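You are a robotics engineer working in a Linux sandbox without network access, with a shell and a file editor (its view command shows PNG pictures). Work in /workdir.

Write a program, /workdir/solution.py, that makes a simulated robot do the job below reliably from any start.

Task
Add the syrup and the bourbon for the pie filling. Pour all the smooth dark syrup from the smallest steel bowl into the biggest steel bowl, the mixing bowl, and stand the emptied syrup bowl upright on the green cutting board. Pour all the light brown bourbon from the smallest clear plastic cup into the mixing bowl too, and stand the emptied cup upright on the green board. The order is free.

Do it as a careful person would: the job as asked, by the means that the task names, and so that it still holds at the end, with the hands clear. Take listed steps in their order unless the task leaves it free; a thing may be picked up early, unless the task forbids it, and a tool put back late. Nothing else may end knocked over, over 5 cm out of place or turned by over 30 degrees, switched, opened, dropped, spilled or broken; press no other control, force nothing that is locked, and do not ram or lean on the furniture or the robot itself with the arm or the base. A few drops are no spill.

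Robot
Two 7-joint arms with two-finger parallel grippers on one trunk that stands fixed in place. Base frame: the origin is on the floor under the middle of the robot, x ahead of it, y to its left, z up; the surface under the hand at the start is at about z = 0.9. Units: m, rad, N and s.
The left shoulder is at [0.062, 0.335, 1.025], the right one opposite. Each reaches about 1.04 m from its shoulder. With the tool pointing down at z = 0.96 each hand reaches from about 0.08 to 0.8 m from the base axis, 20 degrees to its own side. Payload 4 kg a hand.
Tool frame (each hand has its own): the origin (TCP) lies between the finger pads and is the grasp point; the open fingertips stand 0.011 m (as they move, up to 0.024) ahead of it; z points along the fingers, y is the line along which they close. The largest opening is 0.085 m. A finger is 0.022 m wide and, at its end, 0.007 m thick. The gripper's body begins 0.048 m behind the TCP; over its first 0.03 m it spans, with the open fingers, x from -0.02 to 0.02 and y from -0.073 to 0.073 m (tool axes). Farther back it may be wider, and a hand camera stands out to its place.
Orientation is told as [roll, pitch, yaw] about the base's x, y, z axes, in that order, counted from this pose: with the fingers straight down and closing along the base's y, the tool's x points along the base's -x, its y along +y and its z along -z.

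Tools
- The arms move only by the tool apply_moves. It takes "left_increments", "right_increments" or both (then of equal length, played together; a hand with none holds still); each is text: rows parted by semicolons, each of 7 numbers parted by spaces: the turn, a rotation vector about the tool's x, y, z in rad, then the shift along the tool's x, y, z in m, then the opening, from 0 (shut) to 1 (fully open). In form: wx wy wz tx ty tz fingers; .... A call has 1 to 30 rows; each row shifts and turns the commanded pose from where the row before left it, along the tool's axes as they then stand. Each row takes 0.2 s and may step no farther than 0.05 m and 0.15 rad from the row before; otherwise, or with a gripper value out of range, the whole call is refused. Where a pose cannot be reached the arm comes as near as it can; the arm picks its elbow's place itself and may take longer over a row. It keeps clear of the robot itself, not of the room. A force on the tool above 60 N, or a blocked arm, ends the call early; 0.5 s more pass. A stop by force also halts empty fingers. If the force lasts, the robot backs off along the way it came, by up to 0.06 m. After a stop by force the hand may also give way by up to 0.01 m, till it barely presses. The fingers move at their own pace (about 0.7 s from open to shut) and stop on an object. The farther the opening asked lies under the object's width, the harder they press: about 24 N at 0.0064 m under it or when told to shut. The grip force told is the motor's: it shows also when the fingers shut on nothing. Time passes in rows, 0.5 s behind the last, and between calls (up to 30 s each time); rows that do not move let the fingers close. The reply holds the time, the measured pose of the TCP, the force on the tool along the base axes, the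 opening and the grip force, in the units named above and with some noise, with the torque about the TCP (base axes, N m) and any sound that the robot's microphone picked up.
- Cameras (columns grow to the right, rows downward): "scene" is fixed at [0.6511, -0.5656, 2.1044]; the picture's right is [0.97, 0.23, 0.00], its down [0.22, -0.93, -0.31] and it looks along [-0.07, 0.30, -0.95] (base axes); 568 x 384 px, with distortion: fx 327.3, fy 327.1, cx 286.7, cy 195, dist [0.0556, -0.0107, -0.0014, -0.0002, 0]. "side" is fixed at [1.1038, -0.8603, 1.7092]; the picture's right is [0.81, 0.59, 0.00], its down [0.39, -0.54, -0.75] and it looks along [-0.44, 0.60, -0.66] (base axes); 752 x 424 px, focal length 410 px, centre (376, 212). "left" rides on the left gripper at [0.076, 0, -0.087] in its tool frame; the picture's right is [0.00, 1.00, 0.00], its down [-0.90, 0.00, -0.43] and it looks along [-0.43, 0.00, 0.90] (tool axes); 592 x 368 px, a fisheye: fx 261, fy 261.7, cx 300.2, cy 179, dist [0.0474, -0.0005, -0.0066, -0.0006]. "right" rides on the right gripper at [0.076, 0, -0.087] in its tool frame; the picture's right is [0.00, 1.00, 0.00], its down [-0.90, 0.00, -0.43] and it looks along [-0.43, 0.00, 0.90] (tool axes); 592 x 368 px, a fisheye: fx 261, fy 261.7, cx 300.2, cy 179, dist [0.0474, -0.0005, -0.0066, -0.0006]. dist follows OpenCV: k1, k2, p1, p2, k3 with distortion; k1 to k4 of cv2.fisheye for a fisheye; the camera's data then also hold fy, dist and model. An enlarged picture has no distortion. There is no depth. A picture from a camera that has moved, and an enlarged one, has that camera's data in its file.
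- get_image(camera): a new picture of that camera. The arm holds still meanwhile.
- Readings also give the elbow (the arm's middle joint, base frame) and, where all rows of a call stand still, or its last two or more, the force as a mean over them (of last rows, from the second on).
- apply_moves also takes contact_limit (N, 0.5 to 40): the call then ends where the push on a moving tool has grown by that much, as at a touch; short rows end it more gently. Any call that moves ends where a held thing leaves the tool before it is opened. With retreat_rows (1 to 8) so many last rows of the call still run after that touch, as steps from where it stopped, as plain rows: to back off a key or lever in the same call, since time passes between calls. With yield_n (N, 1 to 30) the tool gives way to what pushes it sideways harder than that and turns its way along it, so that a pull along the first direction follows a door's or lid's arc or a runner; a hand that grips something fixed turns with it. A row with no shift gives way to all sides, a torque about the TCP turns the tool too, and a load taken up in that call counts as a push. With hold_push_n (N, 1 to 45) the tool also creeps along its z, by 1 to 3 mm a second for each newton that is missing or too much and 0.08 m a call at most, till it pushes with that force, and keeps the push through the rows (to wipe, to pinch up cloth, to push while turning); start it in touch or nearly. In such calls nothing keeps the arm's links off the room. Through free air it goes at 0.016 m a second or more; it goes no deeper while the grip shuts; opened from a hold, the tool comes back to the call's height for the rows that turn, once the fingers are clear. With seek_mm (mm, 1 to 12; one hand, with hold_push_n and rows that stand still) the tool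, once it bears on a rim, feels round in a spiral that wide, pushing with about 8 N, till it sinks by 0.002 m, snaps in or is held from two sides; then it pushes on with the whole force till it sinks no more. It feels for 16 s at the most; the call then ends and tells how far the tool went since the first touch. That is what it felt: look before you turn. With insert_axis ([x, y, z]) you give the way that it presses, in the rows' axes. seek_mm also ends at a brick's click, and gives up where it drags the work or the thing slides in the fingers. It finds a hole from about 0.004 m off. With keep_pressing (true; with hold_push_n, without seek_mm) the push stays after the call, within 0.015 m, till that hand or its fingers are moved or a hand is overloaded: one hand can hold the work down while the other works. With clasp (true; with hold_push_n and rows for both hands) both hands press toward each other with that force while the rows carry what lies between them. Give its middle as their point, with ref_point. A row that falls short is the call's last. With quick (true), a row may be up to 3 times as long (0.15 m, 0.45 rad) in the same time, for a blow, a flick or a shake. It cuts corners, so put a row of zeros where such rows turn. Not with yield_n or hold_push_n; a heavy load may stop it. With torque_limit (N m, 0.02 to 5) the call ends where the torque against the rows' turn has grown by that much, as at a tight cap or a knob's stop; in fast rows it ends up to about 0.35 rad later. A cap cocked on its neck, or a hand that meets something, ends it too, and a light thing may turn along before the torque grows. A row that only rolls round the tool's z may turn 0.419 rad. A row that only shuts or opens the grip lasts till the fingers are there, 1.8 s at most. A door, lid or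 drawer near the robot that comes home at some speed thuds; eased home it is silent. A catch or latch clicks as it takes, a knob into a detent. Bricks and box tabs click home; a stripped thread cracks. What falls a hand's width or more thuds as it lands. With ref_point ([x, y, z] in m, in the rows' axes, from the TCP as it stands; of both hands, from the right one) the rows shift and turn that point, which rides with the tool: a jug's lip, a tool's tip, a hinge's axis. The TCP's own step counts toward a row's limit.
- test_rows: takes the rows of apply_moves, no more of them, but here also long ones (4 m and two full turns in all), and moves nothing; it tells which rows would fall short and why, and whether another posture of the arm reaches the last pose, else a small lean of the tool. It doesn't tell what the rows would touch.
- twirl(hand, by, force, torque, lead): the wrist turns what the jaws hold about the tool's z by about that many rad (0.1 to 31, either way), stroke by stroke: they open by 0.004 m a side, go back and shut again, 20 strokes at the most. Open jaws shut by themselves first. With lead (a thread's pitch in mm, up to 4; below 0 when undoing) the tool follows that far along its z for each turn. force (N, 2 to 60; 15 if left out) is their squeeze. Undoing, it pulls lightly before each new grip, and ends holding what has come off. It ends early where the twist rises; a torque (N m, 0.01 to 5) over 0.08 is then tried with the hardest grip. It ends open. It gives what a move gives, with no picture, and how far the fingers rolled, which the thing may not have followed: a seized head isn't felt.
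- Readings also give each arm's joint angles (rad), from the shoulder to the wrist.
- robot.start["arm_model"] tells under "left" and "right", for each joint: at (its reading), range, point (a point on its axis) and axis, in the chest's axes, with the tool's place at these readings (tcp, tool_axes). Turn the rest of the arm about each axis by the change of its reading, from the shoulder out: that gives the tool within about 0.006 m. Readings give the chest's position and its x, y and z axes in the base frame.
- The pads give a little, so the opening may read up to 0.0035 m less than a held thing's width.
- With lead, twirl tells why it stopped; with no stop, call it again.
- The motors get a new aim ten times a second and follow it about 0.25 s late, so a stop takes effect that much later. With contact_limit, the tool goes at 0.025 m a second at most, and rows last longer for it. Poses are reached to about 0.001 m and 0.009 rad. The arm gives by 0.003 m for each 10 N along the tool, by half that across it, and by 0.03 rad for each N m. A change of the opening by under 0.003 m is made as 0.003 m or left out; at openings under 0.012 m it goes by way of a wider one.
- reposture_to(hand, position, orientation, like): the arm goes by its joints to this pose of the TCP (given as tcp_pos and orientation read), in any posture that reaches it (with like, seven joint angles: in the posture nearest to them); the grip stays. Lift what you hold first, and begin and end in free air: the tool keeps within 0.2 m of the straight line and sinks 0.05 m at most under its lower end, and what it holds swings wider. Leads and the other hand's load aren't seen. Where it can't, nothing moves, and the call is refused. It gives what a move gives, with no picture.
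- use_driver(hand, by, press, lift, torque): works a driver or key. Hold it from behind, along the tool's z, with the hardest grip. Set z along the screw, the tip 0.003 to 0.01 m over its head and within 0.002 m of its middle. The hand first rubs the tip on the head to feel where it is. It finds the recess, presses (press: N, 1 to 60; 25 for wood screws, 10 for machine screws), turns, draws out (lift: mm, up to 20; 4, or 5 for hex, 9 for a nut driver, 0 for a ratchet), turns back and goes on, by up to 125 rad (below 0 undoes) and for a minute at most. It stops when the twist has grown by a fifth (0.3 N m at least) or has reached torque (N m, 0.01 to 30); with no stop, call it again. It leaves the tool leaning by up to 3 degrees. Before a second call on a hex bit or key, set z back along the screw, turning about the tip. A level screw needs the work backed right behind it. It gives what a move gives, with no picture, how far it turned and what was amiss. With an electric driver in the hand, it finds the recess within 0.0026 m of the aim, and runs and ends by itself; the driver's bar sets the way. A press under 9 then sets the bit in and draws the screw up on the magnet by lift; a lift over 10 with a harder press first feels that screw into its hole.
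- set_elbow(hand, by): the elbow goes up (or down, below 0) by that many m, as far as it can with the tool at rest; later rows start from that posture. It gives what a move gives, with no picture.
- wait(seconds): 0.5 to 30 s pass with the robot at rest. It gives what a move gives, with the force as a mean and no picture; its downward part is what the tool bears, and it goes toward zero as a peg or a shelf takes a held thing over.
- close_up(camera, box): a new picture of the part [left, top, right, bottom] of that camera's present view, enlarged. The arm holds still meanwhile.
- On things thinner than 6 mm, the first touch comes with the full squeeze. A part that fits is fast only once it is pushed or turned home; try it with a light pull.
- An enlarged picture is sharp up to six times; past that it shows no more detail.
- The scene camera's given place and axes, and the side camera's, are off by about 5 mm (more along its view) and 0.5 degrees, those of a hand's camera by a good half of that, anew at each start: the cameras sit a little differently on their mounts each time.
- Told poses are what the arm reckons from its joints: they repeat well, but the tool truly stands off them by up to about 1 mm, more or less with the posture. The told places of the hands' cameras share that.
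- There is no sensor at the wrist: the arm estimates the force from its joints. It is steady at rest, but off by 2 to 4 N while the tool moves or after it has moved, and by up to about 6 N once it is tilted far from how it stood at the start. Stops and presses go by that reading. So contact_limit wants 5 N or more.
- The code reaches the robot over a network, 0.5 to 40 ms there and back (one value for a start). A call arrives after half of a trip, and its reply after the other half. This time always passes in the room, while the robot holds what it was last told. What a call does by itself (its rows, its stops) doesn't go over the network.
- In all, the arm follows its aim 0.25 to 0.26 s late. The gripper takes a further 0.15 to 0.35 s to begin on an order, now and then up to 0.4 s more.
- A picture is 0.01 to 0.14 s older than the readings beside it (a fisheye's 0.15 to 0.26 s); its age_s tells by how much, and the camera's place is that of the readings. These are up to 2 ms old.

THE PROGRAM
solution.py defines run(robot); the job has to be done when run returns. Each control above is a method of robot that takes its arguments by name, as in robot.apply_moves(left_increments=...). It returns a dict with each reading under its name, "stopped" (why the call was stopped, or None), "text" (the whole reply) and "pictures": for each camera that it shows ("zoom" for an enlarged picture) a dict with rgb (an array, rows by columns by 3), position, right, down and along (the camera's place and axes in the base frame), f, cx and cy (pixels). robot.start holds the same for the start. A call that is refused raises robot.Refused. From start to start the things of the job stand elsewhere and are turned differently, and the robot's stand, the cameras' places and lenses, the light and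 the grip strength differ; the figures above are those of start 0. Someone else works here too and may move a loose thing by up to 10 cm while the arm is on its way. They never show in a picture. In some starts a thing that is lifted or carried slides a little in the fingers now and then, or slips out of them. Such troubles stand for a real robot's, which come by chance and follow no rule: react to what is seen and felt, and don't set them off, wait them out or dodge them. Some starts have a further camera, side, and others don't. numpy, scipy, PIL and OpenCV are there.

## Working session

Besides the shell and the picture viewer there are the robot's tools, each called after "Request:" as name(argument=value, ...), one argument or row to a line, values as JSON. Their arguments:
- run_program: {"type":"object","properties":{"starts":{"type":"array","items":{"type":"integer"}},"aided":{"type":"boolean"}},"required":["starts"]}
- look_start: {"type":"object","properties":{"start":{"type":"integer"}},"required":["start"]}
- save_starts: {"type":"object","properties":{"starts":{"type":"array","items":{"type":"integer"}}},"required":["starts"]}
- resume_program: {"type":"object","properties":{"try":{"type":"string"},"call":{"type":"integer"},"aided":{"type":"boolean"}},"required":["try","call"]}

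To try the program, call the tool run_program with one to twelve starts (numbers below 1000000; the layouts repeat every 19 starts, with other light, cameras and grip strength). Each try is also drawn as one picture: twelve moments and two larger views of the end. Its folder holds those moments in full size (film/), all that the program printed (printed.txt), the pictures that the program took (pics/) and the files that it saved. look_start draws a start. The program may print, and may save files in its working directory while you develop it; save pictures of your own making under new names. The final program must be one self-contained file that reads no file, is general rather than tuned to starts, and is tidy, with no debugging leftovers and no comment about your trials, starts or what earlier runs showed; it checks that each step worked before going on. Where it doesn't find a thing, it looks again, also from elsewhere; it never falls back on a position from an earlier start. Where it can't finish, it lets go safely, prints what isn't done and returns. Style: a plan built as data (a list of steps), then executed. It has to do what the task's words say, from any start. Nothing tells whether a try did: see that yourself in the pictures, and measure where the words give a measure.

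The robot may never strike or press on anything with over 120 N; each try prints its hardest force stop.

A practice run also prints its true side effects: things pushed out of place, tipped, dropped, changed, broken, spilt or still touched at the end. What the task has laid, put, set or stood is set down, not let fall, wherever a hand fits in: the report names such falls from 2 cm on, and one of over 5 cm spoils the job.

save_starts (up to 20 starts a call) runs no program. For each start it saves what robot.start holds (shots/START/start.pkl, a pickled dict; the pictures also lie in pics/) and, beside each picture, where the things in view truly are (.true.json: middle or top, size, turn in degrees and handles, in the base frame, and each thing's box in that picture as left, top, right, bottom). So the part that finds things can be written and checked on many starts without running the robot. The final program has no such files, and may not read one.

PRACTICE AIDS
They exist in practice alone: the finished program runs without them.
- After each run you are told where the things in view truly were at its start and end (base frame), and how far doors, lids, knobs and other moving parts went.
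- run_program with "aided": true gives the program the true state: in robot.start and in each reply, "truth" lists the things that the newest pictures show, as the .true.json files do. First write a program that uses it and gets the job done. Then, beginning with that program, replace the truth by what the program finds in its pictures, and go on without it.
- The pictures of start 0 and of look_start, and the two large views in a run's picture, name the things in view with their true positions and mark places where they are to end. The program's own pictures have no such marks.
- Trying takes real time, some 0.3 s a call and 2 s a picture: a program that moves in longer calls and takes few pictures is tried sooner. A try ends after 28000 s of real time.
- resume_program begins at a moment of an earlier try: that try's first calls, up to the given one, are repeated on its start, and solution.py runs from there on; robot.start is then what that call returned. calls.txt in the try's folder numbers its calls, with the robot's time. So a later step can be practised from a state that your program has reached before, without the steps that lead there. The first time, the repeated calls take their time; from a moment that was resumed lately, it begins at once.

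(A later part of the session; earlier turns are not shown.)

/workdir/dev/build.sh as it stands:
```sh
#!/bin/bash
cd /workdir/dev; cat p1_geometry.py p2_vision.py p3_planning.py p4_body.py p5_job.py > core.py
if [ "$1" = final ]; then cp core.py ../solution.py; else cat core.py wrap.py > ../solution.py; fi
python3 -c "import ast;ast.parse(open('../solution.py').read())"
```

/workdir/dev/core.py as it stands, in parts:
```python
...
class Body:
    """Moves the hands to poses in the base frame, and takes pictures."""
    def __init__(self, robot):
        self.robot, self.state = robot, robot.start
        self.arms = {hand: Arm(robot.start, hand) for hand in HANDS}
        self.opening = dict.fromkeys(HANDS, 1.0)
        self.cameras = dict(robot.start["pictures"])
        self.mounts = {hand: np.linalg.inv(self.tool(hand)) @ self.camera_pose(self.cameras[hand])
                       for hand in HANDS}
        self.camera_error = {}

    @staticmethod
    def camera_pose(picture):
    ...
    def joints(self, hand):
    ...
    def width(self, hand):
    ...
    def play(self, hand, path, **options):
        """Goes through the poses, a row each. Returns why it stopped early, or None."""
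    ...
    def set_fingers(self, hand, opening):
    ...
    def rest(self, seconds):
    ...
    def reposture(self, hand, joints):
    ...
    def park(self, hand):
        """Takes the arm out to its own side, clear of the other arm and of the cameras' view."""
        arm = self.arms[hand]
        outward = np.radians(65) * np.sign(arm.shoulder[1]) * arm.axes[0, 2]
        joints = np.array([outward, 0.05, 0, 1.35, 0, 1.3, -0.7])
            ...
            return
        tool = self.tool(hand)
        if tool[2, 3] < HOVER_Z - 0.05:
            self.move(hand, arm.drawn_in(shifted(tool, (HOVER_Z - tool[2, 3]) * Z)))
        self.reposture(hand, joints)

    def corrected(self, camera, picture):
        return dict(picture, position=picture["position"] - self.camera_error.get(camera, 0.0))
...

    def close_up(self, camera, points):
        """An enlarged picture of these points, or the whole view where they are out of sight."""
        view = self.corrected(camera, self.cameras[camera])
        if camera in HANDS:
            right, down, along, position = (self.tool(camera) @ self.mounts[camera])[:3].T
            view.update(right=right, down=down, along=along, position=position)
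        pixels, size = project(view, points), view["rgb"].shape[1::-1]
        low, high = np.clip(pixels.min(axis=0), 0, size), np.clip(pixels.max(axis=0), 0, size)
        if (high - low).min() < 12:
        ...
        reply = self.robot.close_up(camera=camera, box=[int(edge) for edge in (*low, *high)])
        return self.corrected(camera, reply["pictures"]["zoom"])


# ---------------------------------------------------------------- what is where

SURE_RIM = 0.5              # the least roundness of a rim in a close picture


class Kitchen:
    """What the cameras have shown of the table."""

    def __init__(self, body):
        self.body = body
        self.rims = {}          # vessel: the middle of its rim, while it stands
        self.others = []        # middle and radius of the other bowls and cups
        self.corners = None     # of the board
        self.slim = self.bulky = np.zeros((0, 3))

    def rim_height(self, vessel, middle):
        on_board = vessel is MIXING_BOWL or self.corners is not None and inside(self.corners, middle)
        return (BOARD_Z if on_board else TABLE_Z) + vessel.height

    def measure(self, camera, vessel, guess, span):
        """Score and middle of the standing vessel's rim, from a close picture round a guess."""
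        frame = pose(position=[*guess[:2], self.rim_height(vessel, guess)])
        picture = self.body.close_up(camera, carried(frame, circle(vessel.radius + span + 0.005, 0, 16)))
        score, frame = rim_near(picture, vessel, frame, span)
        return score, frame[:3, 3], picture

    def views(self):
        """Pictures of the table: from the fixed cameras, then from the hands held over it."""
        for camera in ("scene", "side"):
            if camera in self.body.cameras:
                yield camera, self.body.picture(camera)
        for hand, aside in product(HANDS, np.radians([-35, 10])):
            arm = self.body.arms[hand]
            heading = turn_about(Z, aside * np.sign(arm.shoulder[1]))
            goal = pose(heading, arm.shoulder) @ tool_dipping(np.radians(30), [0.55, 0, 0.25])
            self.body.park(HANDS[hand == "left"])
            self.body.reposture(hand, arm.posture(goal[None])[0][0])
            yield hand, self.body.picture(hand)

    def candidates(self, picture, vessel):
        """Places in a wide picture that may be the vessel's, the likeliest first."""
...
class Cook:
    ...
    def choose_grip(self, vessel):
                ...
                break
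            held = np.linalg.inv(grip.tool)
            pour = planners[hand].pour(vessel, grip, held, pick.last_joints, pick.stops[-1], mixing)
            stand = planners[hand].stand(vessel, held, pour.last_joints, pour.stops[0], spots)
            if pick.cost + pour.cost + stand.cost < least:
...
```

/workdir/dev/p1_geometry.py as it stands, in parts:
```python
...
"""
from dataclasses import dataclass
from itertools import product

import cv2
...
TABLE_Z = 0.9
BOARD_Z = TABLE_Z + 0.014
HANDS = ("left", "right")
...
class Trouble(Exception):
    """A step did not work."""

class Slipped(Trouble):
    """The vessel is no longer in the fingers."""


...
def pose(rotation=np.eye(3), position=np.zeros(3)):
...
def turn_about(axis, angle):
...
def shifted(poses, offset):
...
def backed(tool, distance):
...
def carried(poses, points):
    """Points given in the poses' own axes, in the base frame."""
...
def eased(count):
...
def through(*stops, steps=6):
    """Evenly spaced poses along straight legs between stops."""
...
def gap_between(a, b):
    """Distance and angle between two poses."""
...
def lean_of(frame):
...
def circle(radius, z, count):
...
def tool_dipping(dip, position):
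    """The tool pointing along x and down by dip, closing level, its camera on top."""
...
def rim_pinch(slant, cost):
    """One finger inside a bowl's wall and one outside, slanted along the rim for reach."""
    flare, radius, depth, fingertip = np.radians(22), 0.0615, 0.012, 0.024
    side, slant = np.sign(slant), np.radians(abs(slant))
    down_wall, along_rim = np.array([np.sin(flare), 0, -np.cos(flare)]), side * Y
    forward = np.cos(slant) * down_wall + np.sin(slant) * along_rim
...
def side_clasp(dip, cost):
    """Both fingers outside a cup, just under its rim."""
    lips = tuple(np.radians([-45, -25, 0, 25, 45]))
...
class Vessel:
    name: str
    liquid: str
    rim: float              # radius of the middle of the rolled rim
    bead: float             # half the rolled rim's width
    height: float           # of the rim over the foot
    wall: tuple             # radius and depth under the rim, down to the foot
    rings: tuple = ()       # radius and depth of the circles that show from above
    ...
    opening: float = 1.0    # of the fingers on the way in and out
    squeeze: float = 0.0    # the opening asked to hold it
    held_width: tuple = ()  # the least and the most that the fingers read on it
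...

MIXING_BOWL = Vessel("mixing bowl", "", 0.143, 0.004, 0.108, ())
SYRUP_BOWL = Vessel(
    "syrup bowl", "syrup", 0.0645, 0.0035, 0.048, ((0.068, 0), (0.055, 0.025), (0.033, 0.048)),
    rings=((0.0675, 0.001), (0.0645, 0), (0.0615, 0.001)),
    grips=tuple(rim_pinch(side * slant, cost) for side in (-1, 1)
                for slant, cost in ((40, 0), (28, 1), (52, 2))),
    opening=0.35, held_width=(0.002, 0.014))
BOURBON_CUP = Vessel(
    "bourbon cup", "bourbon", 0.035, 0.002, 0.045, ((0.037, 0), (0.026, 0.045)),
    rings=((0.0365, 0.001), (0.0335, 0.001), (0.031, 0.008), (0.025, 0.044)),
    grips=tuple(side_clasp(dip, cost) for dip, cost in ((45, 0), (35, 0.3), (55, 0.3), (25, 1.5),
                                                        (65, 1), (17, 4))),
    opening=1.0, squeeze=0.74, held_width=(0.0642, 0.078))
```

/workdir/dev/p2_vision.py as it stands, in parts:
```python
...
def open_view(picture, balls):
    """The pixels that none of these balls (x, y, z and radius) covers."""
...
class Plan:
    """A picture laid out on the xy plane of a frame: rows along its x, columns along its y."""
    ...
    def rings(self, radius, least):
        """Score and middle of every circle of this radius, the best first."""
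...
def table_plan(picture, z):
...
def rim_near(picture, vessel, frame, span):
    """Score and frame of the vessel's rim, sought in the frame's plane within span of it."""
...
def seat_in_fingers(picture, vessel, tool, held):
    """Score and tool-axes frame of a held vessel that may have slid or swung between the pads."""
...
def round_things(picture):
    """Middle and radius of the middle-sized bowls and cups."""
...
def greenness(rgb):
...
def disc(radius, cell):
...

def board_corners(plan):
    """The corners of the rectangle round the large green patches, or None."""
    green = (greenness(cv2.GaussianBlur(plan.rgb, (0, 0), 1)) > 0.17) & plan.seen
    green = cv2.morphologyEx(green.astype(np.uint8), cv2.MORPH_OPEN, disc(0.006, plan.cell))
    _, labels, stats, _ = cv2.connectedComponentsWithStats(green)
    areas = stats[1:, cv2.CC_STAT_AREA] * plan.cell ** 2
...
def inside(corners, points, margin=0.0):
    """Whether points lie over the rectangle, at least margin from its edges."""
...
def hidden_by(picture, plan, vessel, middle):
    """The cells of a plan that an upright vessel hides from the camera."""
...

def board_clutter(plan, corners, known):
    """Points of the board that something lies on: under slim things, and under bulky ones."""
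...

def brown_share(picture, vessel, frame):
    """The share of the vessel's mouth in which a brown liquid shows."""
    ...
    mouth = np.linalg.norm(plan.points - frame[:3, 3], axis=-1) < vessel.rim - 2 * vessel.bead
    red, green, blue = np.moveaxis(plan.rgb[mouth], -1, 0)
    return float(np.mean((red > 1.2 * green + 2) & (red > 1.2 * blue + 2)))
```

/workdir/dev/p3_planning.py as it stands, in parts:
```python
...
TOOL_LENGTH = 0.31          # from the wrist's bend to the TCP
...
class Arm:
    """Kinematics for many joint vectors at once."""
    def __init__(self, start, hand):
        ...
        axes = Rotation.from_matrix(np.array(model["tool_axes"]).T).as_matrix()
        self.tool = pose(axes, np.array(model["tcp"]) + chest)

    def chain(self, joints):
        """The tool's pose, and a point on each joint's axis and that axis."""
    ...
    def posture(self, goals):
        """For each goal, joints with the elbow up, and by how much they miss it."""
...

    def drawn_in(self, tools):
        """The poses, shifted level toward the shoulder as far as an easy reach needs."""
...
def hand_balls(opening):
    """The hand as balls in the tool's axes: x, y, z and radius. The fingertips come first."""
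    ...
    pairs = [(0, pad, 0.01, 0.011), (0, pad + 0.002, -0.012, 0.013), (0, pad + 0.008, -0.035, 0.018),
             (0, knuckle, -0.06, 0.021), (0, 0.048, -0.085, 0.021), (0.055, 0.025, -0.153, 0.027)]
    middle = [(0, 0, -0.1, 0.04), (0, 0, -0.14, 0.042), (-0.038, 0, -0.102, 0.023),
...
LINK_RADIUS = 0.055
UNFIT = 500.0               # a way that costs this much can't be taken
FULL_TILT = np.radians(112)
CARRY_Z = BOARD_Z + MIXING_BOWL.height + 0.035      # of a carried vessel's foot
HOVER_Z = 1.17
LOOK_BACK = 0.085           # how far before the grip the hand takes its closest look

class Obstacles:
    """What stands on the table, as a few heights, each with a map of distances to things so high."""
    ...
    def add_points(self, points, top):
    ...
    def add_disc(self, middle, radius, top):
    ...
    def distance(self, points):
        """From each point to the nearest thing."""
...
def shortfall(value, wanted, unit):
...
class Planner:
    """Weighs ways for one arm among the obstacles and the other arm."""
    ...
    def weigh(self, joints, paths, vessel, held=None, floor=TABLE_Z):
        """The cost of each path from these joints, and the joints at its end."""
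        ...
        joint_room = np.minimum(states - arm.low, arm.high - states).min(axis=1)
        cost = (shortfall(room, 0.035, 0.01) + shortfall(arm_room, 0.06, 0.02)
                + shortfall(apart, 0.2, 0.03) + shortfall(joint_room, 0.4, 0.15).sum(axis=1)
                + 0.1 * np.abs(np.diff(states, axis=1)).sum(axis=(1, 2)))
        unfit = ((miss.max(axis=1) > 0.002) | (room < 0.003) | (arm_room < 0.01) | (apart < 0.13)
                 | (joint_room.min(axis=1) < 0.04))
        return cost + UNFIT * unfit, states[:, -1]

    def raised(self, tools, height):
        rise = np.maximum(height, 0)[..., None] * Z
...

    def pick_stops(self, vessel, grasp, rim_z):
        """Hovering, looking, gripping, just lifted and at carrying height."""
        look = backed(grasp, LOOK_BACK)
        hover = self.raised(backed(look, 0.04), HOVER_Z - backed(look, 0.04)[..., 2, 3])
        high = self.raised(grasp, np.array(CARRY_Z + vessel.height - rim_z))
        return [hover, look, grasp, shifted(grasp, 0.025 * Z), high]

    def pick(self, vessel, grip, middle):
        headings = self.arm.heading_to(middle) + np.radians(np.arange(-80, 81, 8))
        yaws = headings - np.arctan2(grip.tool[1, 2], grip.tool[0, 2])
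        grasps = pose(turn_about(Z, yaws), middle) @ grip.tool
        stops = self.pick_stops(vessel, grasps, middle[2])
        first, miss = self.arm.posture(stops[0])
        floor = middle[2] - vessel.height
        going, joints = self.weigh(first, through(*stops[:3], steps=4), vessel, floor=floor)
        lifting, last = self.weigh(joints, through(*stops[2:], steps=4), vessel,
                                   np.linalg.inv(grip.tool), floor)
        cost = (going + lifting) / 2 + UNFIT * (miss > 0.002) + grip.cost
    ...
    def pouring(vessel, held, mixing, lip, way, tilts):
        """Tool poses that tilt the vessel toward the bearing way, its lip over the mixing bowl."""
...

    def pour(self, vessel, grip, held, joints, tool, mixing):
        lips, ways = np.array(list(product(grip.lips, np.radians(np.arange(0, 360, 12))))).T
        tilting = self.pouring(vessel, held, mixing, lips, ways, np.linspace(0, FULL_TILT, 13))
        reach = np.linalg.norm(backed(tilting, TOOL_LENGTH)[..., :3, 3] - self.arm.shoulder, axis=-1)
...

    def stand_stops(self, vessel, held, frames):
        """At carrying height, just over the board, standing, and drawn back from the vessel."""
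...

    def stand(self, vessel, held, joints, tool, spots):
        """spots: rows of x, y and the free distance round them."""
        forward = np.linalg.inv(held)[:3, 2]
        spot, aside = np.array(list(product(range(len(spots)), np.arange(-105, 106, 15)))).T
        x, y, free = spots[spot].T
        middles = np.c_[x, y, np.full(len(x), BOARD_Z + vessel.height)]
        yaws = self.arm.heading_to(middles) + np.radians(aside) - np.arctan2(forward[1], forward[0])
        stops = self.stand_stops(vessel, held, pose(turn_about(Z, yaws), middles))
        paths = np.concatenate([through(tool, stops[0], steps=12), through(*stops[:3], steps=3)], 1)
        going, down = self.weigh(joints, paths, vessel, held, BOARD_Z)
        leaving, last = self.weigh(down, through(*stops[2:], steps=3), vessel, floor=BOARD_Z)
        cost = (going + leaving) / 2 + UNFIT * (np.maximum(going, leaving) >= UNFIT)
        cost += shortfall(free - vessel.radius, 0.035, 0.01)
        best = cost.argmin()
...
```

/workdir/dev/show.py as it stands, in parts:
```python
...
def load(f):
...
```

```bash
cd /workdir/dev; cp -r . ../dev_bak1; python3 - <<'E'
s=open('p1_geometry.py').read()
s=s.replace('''from dataclasses import dataclass
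from itertools import product
''','''from collections import Counter, defaultdict
from dataclasses import dataclass
from itertools import product
from typing import Callable
''')
s=s.replace('''class Slipped(Trouble):
    """The vessel is no longer in the fingers."""
''','''class Awkward(Trouble):
    """A step can't be done with the vessel as it is held."""
''')
s=s.replace('''    """One finger inside a bowl's wall and one outside, slanted along the rim for reach."""
    flare, radius, depth, fingertip = np.radians(22), 0.0615, 0.012, 0.024
    side, slant = np.sign(slant), np.radians(abs(slant))
''','''    """One finger inside a bowl's wall, above the liquid, and one outside, slanted along the rim."""
    flare, radius, deepest, fingertip = np.radians(20), 0.0615, 0.021, 0.024
    side, slant = np.sign(slant), np.radians(abs(slant))
    depth = deepest - 0.011 * np.sin(slant)
''')
s=s.replace('''    """Both fingers outside a cup, just under its rim."""''','''    """Both fingers outside a cup, just under its rim, where it is stiffest."""''')
s=s.replace('''    liquid: str
''','')
s=s.replace('''    wall: tuple             # radius''','''    wall: tuple = ()        # radius''')
s=s.replace('''Vessel("mixing bowl", "", 0.143, 0.004, 0.108, ())''','''Vessel("mixing bowl", 0.143, 0.004, 0.108)''')
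s=s.replace('''    "syrup bowl", "syrup", 0.0645, 0.0035, 0.048, ((0.068, 0),''','''    "syrup bowl", 0.0645, 0.0035, 0.048, wall=((0.068, 0),''')
s=s.replace('''    "bourbon cup", "bourbon", 0.035, 0.002, 0.045, ((0.037, 0),''','''    "bourbon cup", 0.035, 0.002, 0.045, wall=((0.037, 0),''')
s=s.replace("opening=0.35, held_width=(0.002, 0.014))","opening=0.35, squeeze=0.0, held_width=(0.002, 0.014))")
s=s.replace("    squeeze: float = 0.0    # the opening asked to hold it","    squeeze: float = 0.0    # the opening asked to hold it; thin plastic cracks in a full squeeze")
s=s.replace("rings=((0.0675, 0.001), (0.0645, 0), (0.0615, 0.001)),","rings=((0.0675, 0.001), (0.0645, 0), (0.0615, 0.001)),")
open('p1_geometry.py','w').write(s)

s=open('p2_vision.py').read()
a=s.index('def board_clutter'); b=s.index('def brown_share')
s=s[:a]+'''def board_clutter(plan, board):
    """Those of a plan's board cells that something lies on."""
    light = np.log(plan.rgb[..., 1] + 10)
    green = greenness(cv2.GaussianBlur(plan.rgb, (0, 0), 0.003 / plan.cell))
    plain = board & (green > 0.17)
    if not plain.any():
        return board
    grain = np.abs(cv2.GaussianBlur(light, (0, 0), 0.7) - cv2.GaussianBlur(light, (0, 0), 3)) * board
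    grain = cv2.GaussianBlur(grain, (0, 0), 0.004 / plan.cell)
    worn = np.percentile(grain[board], 60)
    covered = ((light < np.median(light[plain]) - 0.7) | (green < np.median(green[plain]) - 0.34)
               | (grain > max(2.2 * worn, 0.02)))
    return opened(covered & board, 0.003, plan.cell)


'''+s[b:]
s=s.replace('''def board_corners(plan):''','''def opened(mask, radius, cell):
    """The mask without its parts that are narrower than a disc of this radius."""
    return cv2.morphologyEx(mask.astype(np.uint8), cv2.MORPH_OPEN, disc(radius, cell)) > 0


def board_corners(plan):''')
s=s.replace('''    green = cv2.morphologyEx(green.astype(np.uint8), cv2.MORPH_OPEN, disc(0.006, plan.cell))
    _, labels, stats, _ = cv2.connectedComponentsWithStats(green)''','''    green = opened(green, 0.006, plan.cell)
    _, labels, stats, _ = cv2.connectedComponentsWithStats(green.astype(np.uint8))''')
s=s.replace('''    red, green, blue = np.moveaxis(plan.rgb[mouth], -1, 0)
    return float(np.mean((red > 1.2 * green + 2) & (red > 1.2 * blue + 2)))''','''    red, green, blue = np.moveaxis(plan.rgb, -1, 0)
    return float(np.mean((plan.seen & (red > 1.2 * green + 2) & (red > 1.2 * blue + 2))[mouth]))''')
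open('p2_vision.py','w').write(s)

s=open('p3_planning.py').read()
s=s.replace('''        self.tool = pose(axes, np.array(model["tcp"]) + chest)
''','''        self.tool = pose(axes, np.array(model["tcp"]) + chest)
        self.full_reach = self.stretch(np.linspace(self.low, self.high, 100)).max()
''')
s=s.replace('''    def drawn_in(self, tools):''','''    def stretch(self, joints):
        """The distance from the shoulder to the wrist."""
        return np.linalg.norm(self.chain(joints)[1][..., 5, :] - self.shoulder, axis=-1)

    def drawn_in(self, tools):''')
s=s.replace('''             (0, knuckle, -0.06, 0.021), (0, 0.048, -0.085, 0.021), (0.055, 0.025, -0.153, 0.027)]''',
'''             (0, knuckle + 0.008, -0.04, 0.014), (0, knuckle, -0.06, 0.021), (0, 0.048, -0.085, 0.021),
             (0.055, 0.025, -0.153, 0.027)]''')
s=s.replace('''        cost = (shortfall(room, 0.035, 0.01) + shortfall(arm_room, 0.06, 0.02)
                + shortfall(apart, 0.2, 0.03) + shortfall(joint_room, 0.4, 0.15).sum(axis=1)
                + 0.1 * np.abs(np.diff(states, axis=1)).sum(axis=(1, 2)))
        unfit = ((miss.max(axis=1) > 0.002) | (room < 0.003) | (arm_room < 0.01) | (apart < 0.13)
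                 | (joint_room.min(axis=1) < 0.04))''','''        spare_reach = arm.full_reach - arm.stretch(states).max(axis=1)
        cost = (shortfall(room, 0.035, 0.01) + shortfall(arm_room, 0.06, 0.02)
                + shortfall(apart, 0.2, 0.03) + shortfall(joint_room, 0.4, 0.15).sum(axis=1)
                + shortfall(spare_reach, 0.035, 0.007)
                + 0.1 * np.abs(np.diff(states, axis=1)).sum(axis=(1, 2)))
        unfit = ((miss.max(axis=1) > 0.002) | (room < 0.003) | (arm_room < 0.01) | (apart < 0.13)
                 | (joint_room.min(axis=1) < 0.04) | (spare_reach < 0.004))''')
s=s.replace('''    def raised(self, tools, height):''','''    def allows(self, joints, stops, vessel, held=None):
        """Whether the way through these poses is still fit to be taken."""
        return self.weigh(joints, through(*stops)[None], vessel, held)[0][0] < UNFIT

    def raised(self, tools, height):''')
s=s.replace('''    def pick_stops(self, vessel, grasp, rim_z):
        """Hovering, looking, gripping, just lifted and at carrying height."""
        look = backed(grasp, LOOK_BACK)
        hover = self.raised(backed(look, 0.04), HOVER_Z - backed(look, 0.04)[..., 2, 3])
        high = self.raised(grasp, np.array(CARRY_Z + vessel.height - rim_z))
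        return [hover, look, grasp, shifted(grasp, 0.025 * Z), high]
''','''    def lift_stops(self, vessel, held, tools):
        """Clear of where the vessel stands, and at carrying height."""
        rise = CARRY_Z + vessel.height - (tools @ held)[..., 2, 3]
        return [shifted(tools, np.clip(rise, 0, 0.04)[..., None] * Z), self.raised(tools, rise)]

    def back_stops(self, tools):
        """Drawn back from a standing vessel far enough to see it whole, and hovering over it."""
        away = backed(tools, LOOK_BACK + 0.04)
        return [backed(tools, LOOK_BACK), self.raised(away, HOVER_Z - away[..., 2, 3])]
''')
s=s.replace('''        stops = self.pick_stops(vessel, grasps, middle[2])
''','''        held = np.linalg.inv(grip.tool)
        stops = [*self.back_stops(grasps)[::-1], grasps, *self.lift_stops(vessel, held, grasps)]
''')
s=s.replace('''        lifting, last = self.weigh(joints, through(*stops[2:], steps=4), vessel,
                                   np.linalg.inv(grip.tool), floor)''','''        lifting, last = self.weigh(joints, through(*stops[2:], steps=4), vessel, held, floor)''')
s=s.replace('''    def pick(self, vessel, grip, middle):
''','''    def pick(self, vessel, grip, middle):
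        """The best way in. Its stops: hovering, looking, gripping, lifted and at carrying height."""
''')
s=s.replace('''    def pour(self, vessel, grip, held, joints, tool, mixing):
''','''    def pour(self, vessel, grip, held, joints, tool, mixing):
        """The best way to pour. Its stops: the pose over the mixing bowl, the lip and the bearing."""
''')
a=s.index('    def stand_stops'); b=s.index('    def stand(')
s=s[:a]+s[b:]
s=s.replace('''        """spots: rows of x, y and the free distance round them."""''','''        """The best way to one of the spots. Its stops: at carrying height, nearly down and down."""''')
s=s.replace('''        stops = self.stand_stops(vessel, held, pose(turn_about(Z, yaws), middles))
        paths = np.concatenate([through(tool, stops[0], steps=12), through(*stops[:3], steps=3)], 1)
        going, down = self.weigh(joints, paths, vessel, held, BOARD_Z)
        leaving, last = self.weigh(down, through(*stops[2:], steps=3), vessel, floor=BOARD_Z)''','''        downs = pose(turn_about(Z, yaws), middles) @ np.linalg.inv(held)
        stops = [*self.lift_stops(vessel, held, downs)[::-1], downs]
        paths = np.concatenate([through(tool, stops[0], steps=12), through(*stops, steps=3)], axis=1)
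        going, landed = self.weigh(joints, paths, vessel, held, BOARD_Z)
        leaving, last = self.weigh(landed, through(downs, *self.back_stops(downs), steps=3), vessel,
                                   floor=BOARD_Z)''')
s=s.replace("LOOK_BACK = 0.085           # how far before the grip the hand takes its closest look","LOOK_BACK = 0.085           # how far from its grip the hand takes its closest look")
open('p3_planning.py','w').write(s)

s=open('p4_body.py').read()
s=s.replace('''        self.camera_error = {}
''','''        self.camera_error = {}
        self.loads = {}         # hand: a ball round what it holds, in the tool's axes
''')
a=s.index('    def corrected('); b=s.index('    def close_up')
s=s[:a]+'''    def balls(self, hand, whole_arm):
        """The hand as balls in the base frame; with whole_arm, its arm and its load too."""
        balls = hand_balls(self.width(hand) / 0.085)
        if not whole_arm:
            return np.c_[carried(self.tool(hand), balls[:, :3]), balls[:, 3]]
        balls = np.vstack([balls, self.loads.get(hand, balls[0])])
        links = np.vstack(self.arms[hand].links(self.joints(hand)))
        return np.vstack([np.c_[carried(self.tool(hand), balls[:, :3]), balls[:, 3] + 0.02],
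                          np.c_[links, np.full(len(links), LINK_RADIUS + 0.04)]])

    def prepared(self, camera, picture):
        """The picture with its camera's known error taken out and the robot masked off."""
        picture = dict(picture, position=picture["position"] - self.camera_error.get(camera, 0.0))
        balls = (self.balls(camera, whole_arm=False) if camera in HANDS
                 else np.vstack([self.balls(hand, whole_arm=True) for hand in HANDS]))
        return dict(picture, open=open_view(picture, balls))

    def picture(self, camera):
        return self.prepared(camera, self.robot.get_image(camera=camera)["pictures"][camera])

'''+s[b:]
s=s.replace("view = self.corrected(camera, self.cameras[camera])","view = dict(self.cameras[camera])")
s=s.replace('''            view.update(right=right, down=down, along=along, position=position)
''','''            view.update(right=right, down=down, along=along, position=position)
        points = points + self.camera_error.get(camera, 0.0)
''')
s=s.replace("return self.corrected(camera, reply","return self.prepared(camera, reply")
s=s.replace('''        if tool[2, 3] < HOVER_Z - 0.05:
            self.move(hand, arm.drawn_in(shifted(tool, (HOVER_Z - tool[2, 3]) * Z)))
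''','''        if tool[2, 3] < HOVER_Z - 0.02:
            stopped = self.move(hand, arm.drawn_in(shifted(tool, (HOVER_Z - tool[2, 3]) * Z)))
            if self.tool(hand)[2, 3] < HOVER_Z - 0.05:
                raise Trouble(f"the {hand} hand can't rise: {stopped}")
''')
a=s.index('# ---------------------------------------------------------------- what is where')
s=s[:a]+'''# ---------------------------------------------------------------- what is where

SURE_RIM = 0.58             # the least roundness that tells a rim from other round things
LIKELY_RIM = 0.47           # the least roundness of a rim that is where it is expected
MOVED_AT_MOST = 0.11        # by someone else
BOARD_MARGIN = 0.03         # kept free between a vessel's foot and the board's edge


class Kitchen:
    """What the cameras have shown of the table."""

    def __init__(self, body):
        self.body = body
        self.fixed_cameras = [camera for camera in ("scene", "side") if camera in body.cameras]
        self.rims = {}          # vessel: the middle of its rim, while it stands
        self.others = []        # middle and radius of the other bowls and cups
        self.corners = None     # of the board
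        self.covered = None     # the cells of the board's plan that something lies on
        self.slim = self.bulky = np.zeros((0, 3))

    def rim_height(self, vessel, middle):
        on_board = vessel is MIXING_BOWL or self.corners is not None and inside(self.corners, middle)
        return (BOARD_Z if on_board else TABLE_Z) + vessel.height

    def is_on_board(self, vessel):
        return bool(inside(self.corners, self.rims[vessel], vessel.wall[-1][0] + BOARD_MARGIN / 2))

    def measure(self, camera, vessel, guess, span):
        """Score, middle and brown share of the standing vessel, from a close picture round a guess."""
        frame = pose(position=[*guess[:2], self.rim_height(vessel, guess)])
        picture = self.body.close_up(camera, carried(frame, circle(vessel.radius + span + 0.005, 0, 16)))
        score, frame = rim_near(picture, vessel, frame, span)
        return score, frame[:3, 3], brown_share(picture, vessel, frame)

    def track(self, vessel, cameras, span, least=LIKELY_RIM):
        """Sees the vessel anew near its last place. Returns its shift and its brown share."""
        before = self.rims[vessel]
        for camera in cameras:
            score, middle, brown = self.measure(camera, vessel, before, span)
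            if score > least:
                self.rims[vessel] = middle
                return middle - before, brown
        raise Trouble(f"the {vessel.name} is no longer where it was")

    def views(self):
        """Pictures of the table: from the fixed cameras, then from the hands held over it."""
        for camera in self.fixed_cameras:
            yield camera, self.body.picture(camera)
        for hand, aside in product(HANDS, np.radians([-35, 10])):
            arm = self.body.arms[hand]
            heading = turn_about(Z, aside * np.sign(arm.shoulder[1]))
            goal = pose(heading, arm.shoulder) @ tool_dipping(np.radians(45), [0.5, 0, 0.25])
            self.body.park(HANDS[hand == "left"])
            self.body.reposture(hand, arm.posture(goal[None])[0][0])
            yield hand, self.body.picture(hand)

    def candidates(self, picture, vessel):
        """Places in a wide picture that may be the vessel's, the likeliest first."""
        plan = table_plan(picture, TABLE_Z + vessel.height + 0.007)
        places = [middle for _, middle in plan.rings(vessel.rim - 0.001, 0.3)]
        if vessel is MIXING_BOWL:
            return places[:2]
        taken = [(middle[:2], thing.radius) for thing, middle in self.rims.items() if thing is not vessel]
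        taken += [thing for thing in round_things(picture) if thing[1] > vessel.radius + 0.006]
        return [place for place in places
                if all(np.linalg.norm(place[:2] - middle) > radius for middle, radius in taken)][:4]

    def find(self, vessel, full=False):
        """Seeks the standing vessel everywhere; with full, brown liquid in it speaks for it."""
        self.rims.pop(vessel, None)
        for camera, wide in self.views():
            found = []
            for place in self.candidates(wide, vessel):
                score, middle, brown = self.measure(camera, vessel, place, 0.025)
                if score > SURE_RIM:
                    found.append((score + full * min(brown, 0.2), middle, brown))
                    if brown > 0.2 or not full:
                        break
            if found:
                _, self.rims[vessel], brown = max(found, key=lambda rim: rim[0])
                return brown
        raise Trouble(f"the {vessel.name} is not to be seen standing anywhere")

    def align_fixed_cameras(self):
        """Takes the fixed cameras' errors out, by where they and a hand's camera see the mixing bowl."""
        guess = self.rims[MIXING_BOWL]
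        hand = min(HANDS, key=lambda hand: np.linalg.norm(self.body.tool(hand)[:2, 3] - guess[:2]))
        score, near, _ = self.measure(hand, MIXING_BOWL, guess, 0.035)
        if score < LIKELY_RIM:
            return
        self.rims[MIXING_BOWL] = near
        for camera in self.fixed_cameras:
            score, far, _ = self.measure(camera, MIXING_BOWL, near, 0.04)
            if score > LIKELY_RIM:
                self.body.camera_error[camera] = self.body.camera_error.get(camera, 0.0) + far - near

    def note_others(self):
        """Adds the other bowls and cups that the scene camera now shows to the known ones."""
        known = [(middle[:2], vessel.radius) for vessel, middle in self.rims.items()]
        self.others += [(middle, radius) for middle, radius in round_things(self.body.picture("scene"))
                        if all(np.linalg.norm(middle - other) > size for other, size in known)
                        and all(np.linalg.norm(middle - other) > 0.02 for other, _ in self.others)]

    def find_board(self):
        for camera, wide in self.views():
            corners = board_corners(table_plan(wide, BOARD_Z))
            if corners is not None:
                self.corners, self.covered = corners, None
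                return self.scan_board(camera)
        raise Trouble("the green board is not to be seen")

    def scan_board(self, camera="scene"):
        """Sees what lies on the board. What the robot hides stays as it was last seen, else taken."""
        middle = self.corners.mean(axis=0)
        picture = self.body.close_up(camera, middle + 1.03 * (self.corners - middle))
        plan = Plan(picture, pose(position=middle), np.abs(self.corners - middle).max(axis=0)[:2], 0.00125)
        board = inside(self.corners, plan.points, 0.012)
        for vessel, rim in self.rims.items():
            board &= ~hidden_by(picture, plan, vessel, rim)
        before = board if self.covered is None else self.covered
        self.covered = np.where(plan.seen, board_clutter(plan, board & plan.seen), before & board)
        whole = cv2.morphologyEx(self.covered.astype(np.uint8), cv2.MORPH_CLOSE, disc(0.012, plan.cell))
        self.slim, self.bulky = plan.points[whole > 0], plan.points[opened(whole, 0.023, plan.cell)]

    def obstacles(self, without):
        obstacles = Obstacles()
        obstacles.add_points(self.slim, BOARD_Z + 0.035)
        obstacles.add_points(self.bulky, BOARD_Z + 0.075)
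        for vessel, middle in self.rims.items():
            if vessel is not without:
                obstacles.add_disc(middle, vessel.radius, middle[2] + 0.002)
        for middle, radius in self.others:
            obstacles.add_disc(middle, radius + 0.005, TABLE_Z + 0.078)
        return obstacles

    def spots(self, vessel):
        """Rows of x, y and spare room for the roomiest places on the board."""
        grid = Obstacles.grid()
        edge = cv2.distanceTransform(inside(self.corners, grid).astype(np.uint8), cv2.DIST_L2, 5)
        to_edge = edge * Obstacles.CELL - BOARD_MARGIN - vessel.wall[-1][0]
        to_things = self.obstacles(vessel).distance(np.dstack([grid, np.zeros(Obstacles.SHAPE)]))
        room = np.where(to_edge > 0, np.minimum(to_things - vessel.radius, to_edge + 0.02), 0)
        spots, left = [], room.copy()
        while len(spots) < 24 and left.max() > 0.005:
            cell = np.unravel_index(left.argmax(), left.shape)
            spots.append([*grid[cell], room[cell]])
            left[np.linalg.norm(grid - grid[cell], axis=-1) < 0.022] = 0
        if not spots:
            raise Trouble(f"there is no room for the {vessel.name} on the board")
        return np.array(spots)


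'''
open('p4_body.py','w').write(s)
s=open('p3_planning.py').read()
s=s.replace("x, y, free = spots[spot].T","x, y, room = spots[spot].T").replace("cost += shortfall(free - vessel.radius, 0.035, 0.01)","cost += shortfall(room, 0.035, 0.01)")
open('p3_planning.py','w').write(s)
E
cat > p5_job.py <<'E'
# ---------------------------------------------------------------- the steps

FULL_SHARE = 0.27           # more brown than this in a standing vessel is more than a last film
MOST_TROUBLES = 6           # with one vessel, before it is given up


@dataclass
class Hold:
    hand: str
    vessel: Vessel
    grip: Grip
    held: np.ndarray        # the vessel's frame in the tool's axes
    origin: np.ndarray      # the vessel's frame where it was taken up


class Cook:
    """Carries out the steps of the plan, and keeps the facts that they have brought about."""

    def __init__(self, robot):
        self.body = Body(robot)
        self.kitchen = Kitchen(self.body)
        self.facts = defaultdict(set)
        self.hold = None
        self.grips_tried = Counter()

    def planner(self, hand, vessel):
        other = HANDS[hand == "left"]
        links = np.vstack(self.body.arms[other].links(self.body.joints(other)))
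        return Planner(self.body.arms[hand], self.kitchen.obstacles(vessel), links)

    def move(self, hand, goal, **options):
        stopped = self.body.move(hand, goal, **options)
        if stopped:
            raise Trouble(f"the {hand} hand didn't get there: {stopped}")

    def clear_view(self):
        for hand in HANDS:
            self.body.park(hand)

    def track_mixing_bowl(self):
        """Returns how far it has moved since it was last seen."""
        cameras = [*self.kitchen.fixed_cameras, *HANDS]
        return np.linalg.norm(self.kitchen.track(MIXING_BOWL, cameras, MOVED_AT_MOST)[0])

    # -- holding

    def in_fingers(self):
        return self.hold is not None and self.body.width(self.hold.hand) > self.hold.vessel.held_width[0]

    def check_hold(self):
        """Makes sure of the held vessel, and notes a slide in the fingers. Returns its brown share."""
        hold, vessel = self.hold, self.hold.vessel
        if not self.in_fingers():
            raise Trouble(f"the {vessel.name} has slipped out of the fingers")
        tool = self.body.tool(hold.hand)
        view = carried(tool @ hold.held, circle(vessel.radius + 0.02, 0, 16))
        picture = self.body.close_up(hold.hand, view)
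        score, seat = seat_in_fingers(picture, vessel, tool, hold.held)
        shift, swing = gap_between(np.linalg.inv(hold.held), np.linalg.inv(seat))
        if score > SURE_RIM and (shift > 0.012 or swing > 0.21):
            hold.held = seat
        return brown_share(picture, vessel, tool @ seat)

    def lift(self):
        """Takes the held vessel gently up to carrying height."""
        hand, vessel = self.hold.hand, self.hold.vessel
        for stop in self.planner(hand, vessel).lift_stops(vessel, self.hold.held, self.body.tool(hand)):
            self.move(hand, stop, speed=0.04)

    def set_down(self, frame):
        """Lowers the held vessel into this frame until it is felt to stand, and lets go."""
        hold, body = self.hold, self.body
        hand, vessel = hold.hand, hold.vessel
        down = frame @ np.linalg.inv(hold.held)
        near, _ = self.planner(hand, vessel).lift_stops(vessel, hold.held, down)
        self.move(hand, near, speed=0.08)
        self.check_hold()
        down = frame @ np.linalg.inv(hold.held)
        self.move(hand, shifted(down, 0.025 * Z), speed=0.05)
        for limit in (5, 8):
            body.move(hand, shifted(down, -0.01 * Z), speed=0.02, contact_limit=limit)
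            height = body.tool(hand)[2, 3] - down[2, 3]
            if height < 0.007:
                break
        if height > 0.016:
            raise Trouble(f"the {vessel.name} met something before it was down")
        self.kitchen.rims[vessel] = frame[:3, 3]
        self.let_go()

    def let_go(self):
        """Opens the fingers and, near the table, draws them back the way they came."""
        hand, vessel = self.hold.hand, self.hold.vessel
        self.body.set_fingers(hand, vessel.opening)
        self.hold = None
        self.body.loads.clear()
        self.facts[vessel].discard("held")
        self.draw_back(hand)

    def draw_back(self, hand):
        tool = self.body.tool(hand)
        if tool[2, 3] < BOARD_Z + MIXING_BOWL.height:
            self.move(hand, backed(tool, LOOK_BACK), speed=0.08)

    def recover(self, put_back):
        """After trouble: the held vessel at carrying height or put back, else the hands clear."""
        self.body.rest(1)
        if self.in_fingers():
            hand, vessel, origin = self.hold.hand, self.hold.vessel, self.hold.origin
            self.lift()
            if not put_back:
                return
            down = origin @ np.linalg.inv(self.hold.held)
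            self.move(hand, self.planner(hand, vessel).lift_stops(vessel, self.hold.held, down)[1], speed=0.1)
            self.set_down(origin)
        elif self.hold:
            print(f"The {self.hold.vessel.name} fell from the fingers; some of its liquid may be spilt.")
            self.let_go()
        else:
            for hand in HANDS:
                self.draw_back(hand)
        self.clear_view()

    # -- the plan's actions

    def look_round(self, vessel):
        self.kitchen.find(vessel)
        self.kitchen.align_fixed_cameras()
        self.clear_view()
        self.kitchen.find_board()
        self.facts[vessel].add("found")

    def survey(self, vessel):
        """Sees anew where the vessel and all that may be in the way stand. Returns its brown share."""
        kitchen = self.kitchen
        self.clear_view()
        kitchen.find(MIXING_BOWL)
        brown = kitchen.find(vessel, full="emptied" not in self.facts[vessel])
        self.clear_view()
        kitchen.scan_board()
        kitchen.others = []
        kitchen.note_others()
        return brown

    def choose_grip(self, vessel):
        """The hand, grip and way to the vessel that serve best for picking, pouring and standing."""
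        middle, mixing = self.kitchen.rims[vessel], self.kitchen.rims[MIXING_BOWL]
        planners = {hand: self.planner(hand, vessel) for hand in HANDS}
        picks = [(planners[hand].pick(vessel, grip, middle), hand, grip)
                 for hand, grip in product(HANDS, vessel.grips)]
        spots, best, least = self.kitchen.spots(vessel), None, np.inf
        for pick, hand, grip in sorted(picks, key=lambda choice: choice[0].cost):
            if pick.cost >= min(least, UNFIT):
                break
            held = np.linalg.inv(grip.tool)
            pour = planners[hand].pour(vessel, grip, held, pick.last_joints, pick.stops[-1], mixing)
            stand = planners[hand].stand(vessel, held, pour.last_joints, pour.stops[0], spots)
            cost = pick.cost + pour.cost + stand.cost + 3 * self.grips_tried[hand, grip]
            if cost < least:
                best, least = (hand, grip, pick), cost
        if best is None:
            raise Trouble(f"the {vessel.name} is out of reach")
        self.grips_tried[best[:2]] += 1
        return best

    def approach(self, hand, vessel, way):
        """Brings the open fingers round the vessel, aiming anew at each stop. Returns the grasp."""
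        body, kitchen = self.body, self.kitchen
        body.reposture(hand, way.first_joints)
        body.set_fingers(hand, vessel.opening)
        kitchen.note_others()
        stops = np.array(way.stops[1:4])
        for span in (0.035, 0.02):
            stops = shifted(stops, kitchen.track(vessel, [hand], span)[0])
            if not self.planner(hand, vessel).allows(body.joints(hand), [body.tool(hand), *stops], vessel):
                raise Trouble(f"the way to the {vessel.name} is no longer free")
            self.move(hand, stops[0], speed=0.15)
        self.move(hand, stops[1], contact_limit=8)
        if np.linalg.norm(kitchen.track(vessel, [hand], 0.02)[0]) > 0.012:
            raise Trouble(f"the {vessel.name} has moved")
        return stops[1]

    def pick_up(self, vessel):
        body, facts = self.body, self.facts[vessel]
        self.survey(vessel)
        if "emptied" in facts and self.kitchen.is_on_board(vessel):
            facts.add("stood")
            return
        hand, grip, way = self.choose_grip(vessel)
        origin = self.approach(hand, vessel, way) @ np.linalg.inv(grip.tool)
        body.set_fingers(hand, vessel.squeeze)
        least, most = vessel.held_width
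        if not least < body.width(hand) < most:
            body.set_fingers(hand, vessel.opening)
            raise Trouble(f"the fingers didn't close on the {vessel.name}")
        self.hold = Hold(hand, vessel, grip, np.linalg.inv(body.tool(hand)) @ origin, origin)
        body.loads[hand] = [*self.hold.held[:3, 3], vessel.radius + 0.01]
        del self.kitchen.rims[vessel]
        facts.add("held")
        self.lift()
        self.check_hold()

    def carry_over(self, vessel):
        """Holds the vessel over the mixing bowl. Returns the tool's poses for any tilts."""
        hold, body = self.hold, self.body
        self.track_mixing_bowl()
        for _ in range(4):
            held, mixing = hold.held, self.kitchen.rims[MIXING_BOWL]
            way = self.planner(hold.hand, vessel).pour(vessel, hold.grip, held, body.joints(hold.hand),
                                                       body.tool(hold.hand), mixing)
            if way.cost >= UNFIT:
                raise Awkward(f"the {vessel.name} can't be tilted over the mixing bowl from here")
            over, lip, bearing = way.stops
            self.move(hold.hand, over, speed=0.12)
            self.check_hold()
            if self.track_mixing_bowl() < 0.015 and hold.held is held:
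                return lambda tilts: Planner.pouring(vessel, held, mixing, lip, bearing, tilts)
        raise Trouble(f"the {vessel.name} doesn't come to rest over the mixing bowl")

    def pour(self, vessel):
        hold, body = self.hold, self.body
        tilted = self.carry_over(vessel)
        stopped = body.play(hold.hand, tilted(FULL_TILT * eased(50)))
        if not stopped:
            for _ in range(4):
                body.rest(4)
                if self.check_hold() < 0.05:
                    break
            self.facts[vessel].add("emptied")
        if self.in_fingers():
            tilt = min(lean_of(body.tool(hold.hand) @ hold.held), FULL_TILT)
            stopped = body.play(hold.hand, tilted(tilt * (1 - eased(28)))) or stopped
        if stopped:
            raise Awkward(f"the tilting was stopped: {stopped}")
        self.check_hold()

    def stand(self, vessel):
        hold, body, kitchen = self.hold, self.body, self.kitchen
        hand, way = hold.hand, None
        for _ in range(5):
            self.track_mixing_bowl()
            kitchen.scan_board()
            planner = self.planner(hand, vessel)
            if way and planner.allows(body.joints(hand), way.stops, vessel, hold.held):
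                self.set_down(frame)
                return self.confirm(vessel, kitchen.track(vessel, [hand], 0.025)[1])
            way = planner.stand(vessel, hold.held, body.joints(hand), body.tool(hand), kitchen.spots(vessel))
            if way.cost >= UNFIT:
                break
            frame = way.stops[-1] @ hold.held
            self.move(hand, way.stops[0], speed=0.15)
        raise Awkward(f"no free place on the board is in reach for the {vessel.name}")

    def confirm(self, vessel, brown):
        """Notes the just seen vessel as stood, if it is on the board and empty."""
        if brown > FULL_SHARE:
            self.facts[vessel].discard("emptied")
            raise Trouble(f"the {vessel.name} is not empty")
        if not self.kitchen.is_on_board(vessel):
            raise Trouble(f"the {vessel.name} is not on the board")
        self.facts[vessel].add("stood")

    def inspect(self, vessel):
        """With the hands clear, sees that the vessel still stands as it should."""
        self.facts[vessel].discard("stood")
        self.clear_view()
        self.confirm(vessel, self.kitchen.track(vessel, self.kitchen.fixed_cameras, 0.025)[1])
        self.facts[vessel].add("inspected")


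# ---------------------------------------------------------------- the plan

@dataclass
class Step:
    words: str
    action: Callable
    vessel: Vessel
    unless: set             # the step is open until one of these facts holds for its vessel


PLAN = [
    Step("find the mixing bowl and the board", Cook.look_round, MIXING_BOWL, {"found"}),
    Step("pick up the syrup bowl", Cook.pick_up, SYRUP_BOWL, {"held", "stood"}),
    Step("pour the syrup into the mixing bowl", Cook.pour, SYRUP_BOWL, {"emptied"}),
    Step("stand the syrup bowl on the board", Cook.stand, SYRUP_BOWL, {"stood"}),
    Step("pick up the bourbon cup", Cook.pick_up, BOURBON_CUP, {"held", "stood"}),
    Step("pour the bourbon into the mixing bowl", Cook.pour, BOURBON_CUP, {"emptied"}),
    Step("stand the bourbon cup on the board", Cook.stand, BOURBON_CUP, {"stood"}),
    Step("see the empty syrup bowl on the board", Cook.inspect, SYRUP_BOWL, {"inspected"}),
    Step("see the empty bourbon cup on the board", Cook.inspect, BOURBON_CUP, {"inspected"}),
]


def run(robot):
    cook, troubles = Cook(robot), Counter()

    def open_steps():
        return [step for step in PLAN if not step.unless & cook.facts[step.vessel]]

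    while troubles[MIXING_BOWL] < MOST_TROUBLES:
        step = next((step for step in open_steps() if troubles[step.vessel] < MOST_TROUBLES), None)
        if step is None or cook.hold and cook.hold.vessel is not step.vessel:
            break
        try:
            step.action(cook, step.vessel)
            continue
        except (Trouble, robot.Refused) as trouble:
            print(f"Trouble in the step '{step.words}': {trouble}.")
            troubles[step.vessel] += 1
            put_back = isinstance(trouble, Awkward) or troubles[step.vessel] == MOST_TROUBLES
        for _ in range(3):
            try:
                cook.recover(put_back)
                break
            except (Trouble, robot.Refused) as trouble:
                print(f"Trouble in getting clear: {trouble}.")
    print("\n".join(f"Not done: {step.words}." for step in open_steps()) or "The job is done.")
E
./build.sh; python3 -c "
import pickle,numpy as np
from core import *
st=pickle.load(open('../shots/0/start.pkl','rb'))
for h in HANDS:
    a=Arm(st,h); print(a.full_reach,a.low,a.high); q=np.tile(a.at,(9,1)); q[:,3]=np.linspace(0.1,1.3,9); print(a.stretch(q).round(3))
a=Arm(st,'right'); print(a.stretch(np.array([0.569, 1.262, -0.258, 0.377, 0.148, 0.574, 0.588])), np.linalg.norm(backed(a.tool,TOOL_LENGTH)[:3,3]-a.points[5]))
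"
```

```text
0.7341367107257657 [-3.05433 -2.19911 -3.05433  0.03491 -3.05433 -2.04204 -3.05433] [3.05433 2.19911 3.05433 2.53073 3.05433 2.04204 3.05433]
[0.734 0.729 0.721 0.708 0.691 0.671 0.647 0.619 0.588]
0.7337293058943604 [-3.05433 -2.19911 -3.05433  0.03491 -3.05433 -2.04204 -3.05433] [3.05433 2.19911 3.05433 2.53073 3.05433 2.04204 3.05433]
[0.734 0.729 0.721 0.708 0.691 0.671 0.647 0.619 0.588]
0.7224350351192664 0.0005151133431740352
```

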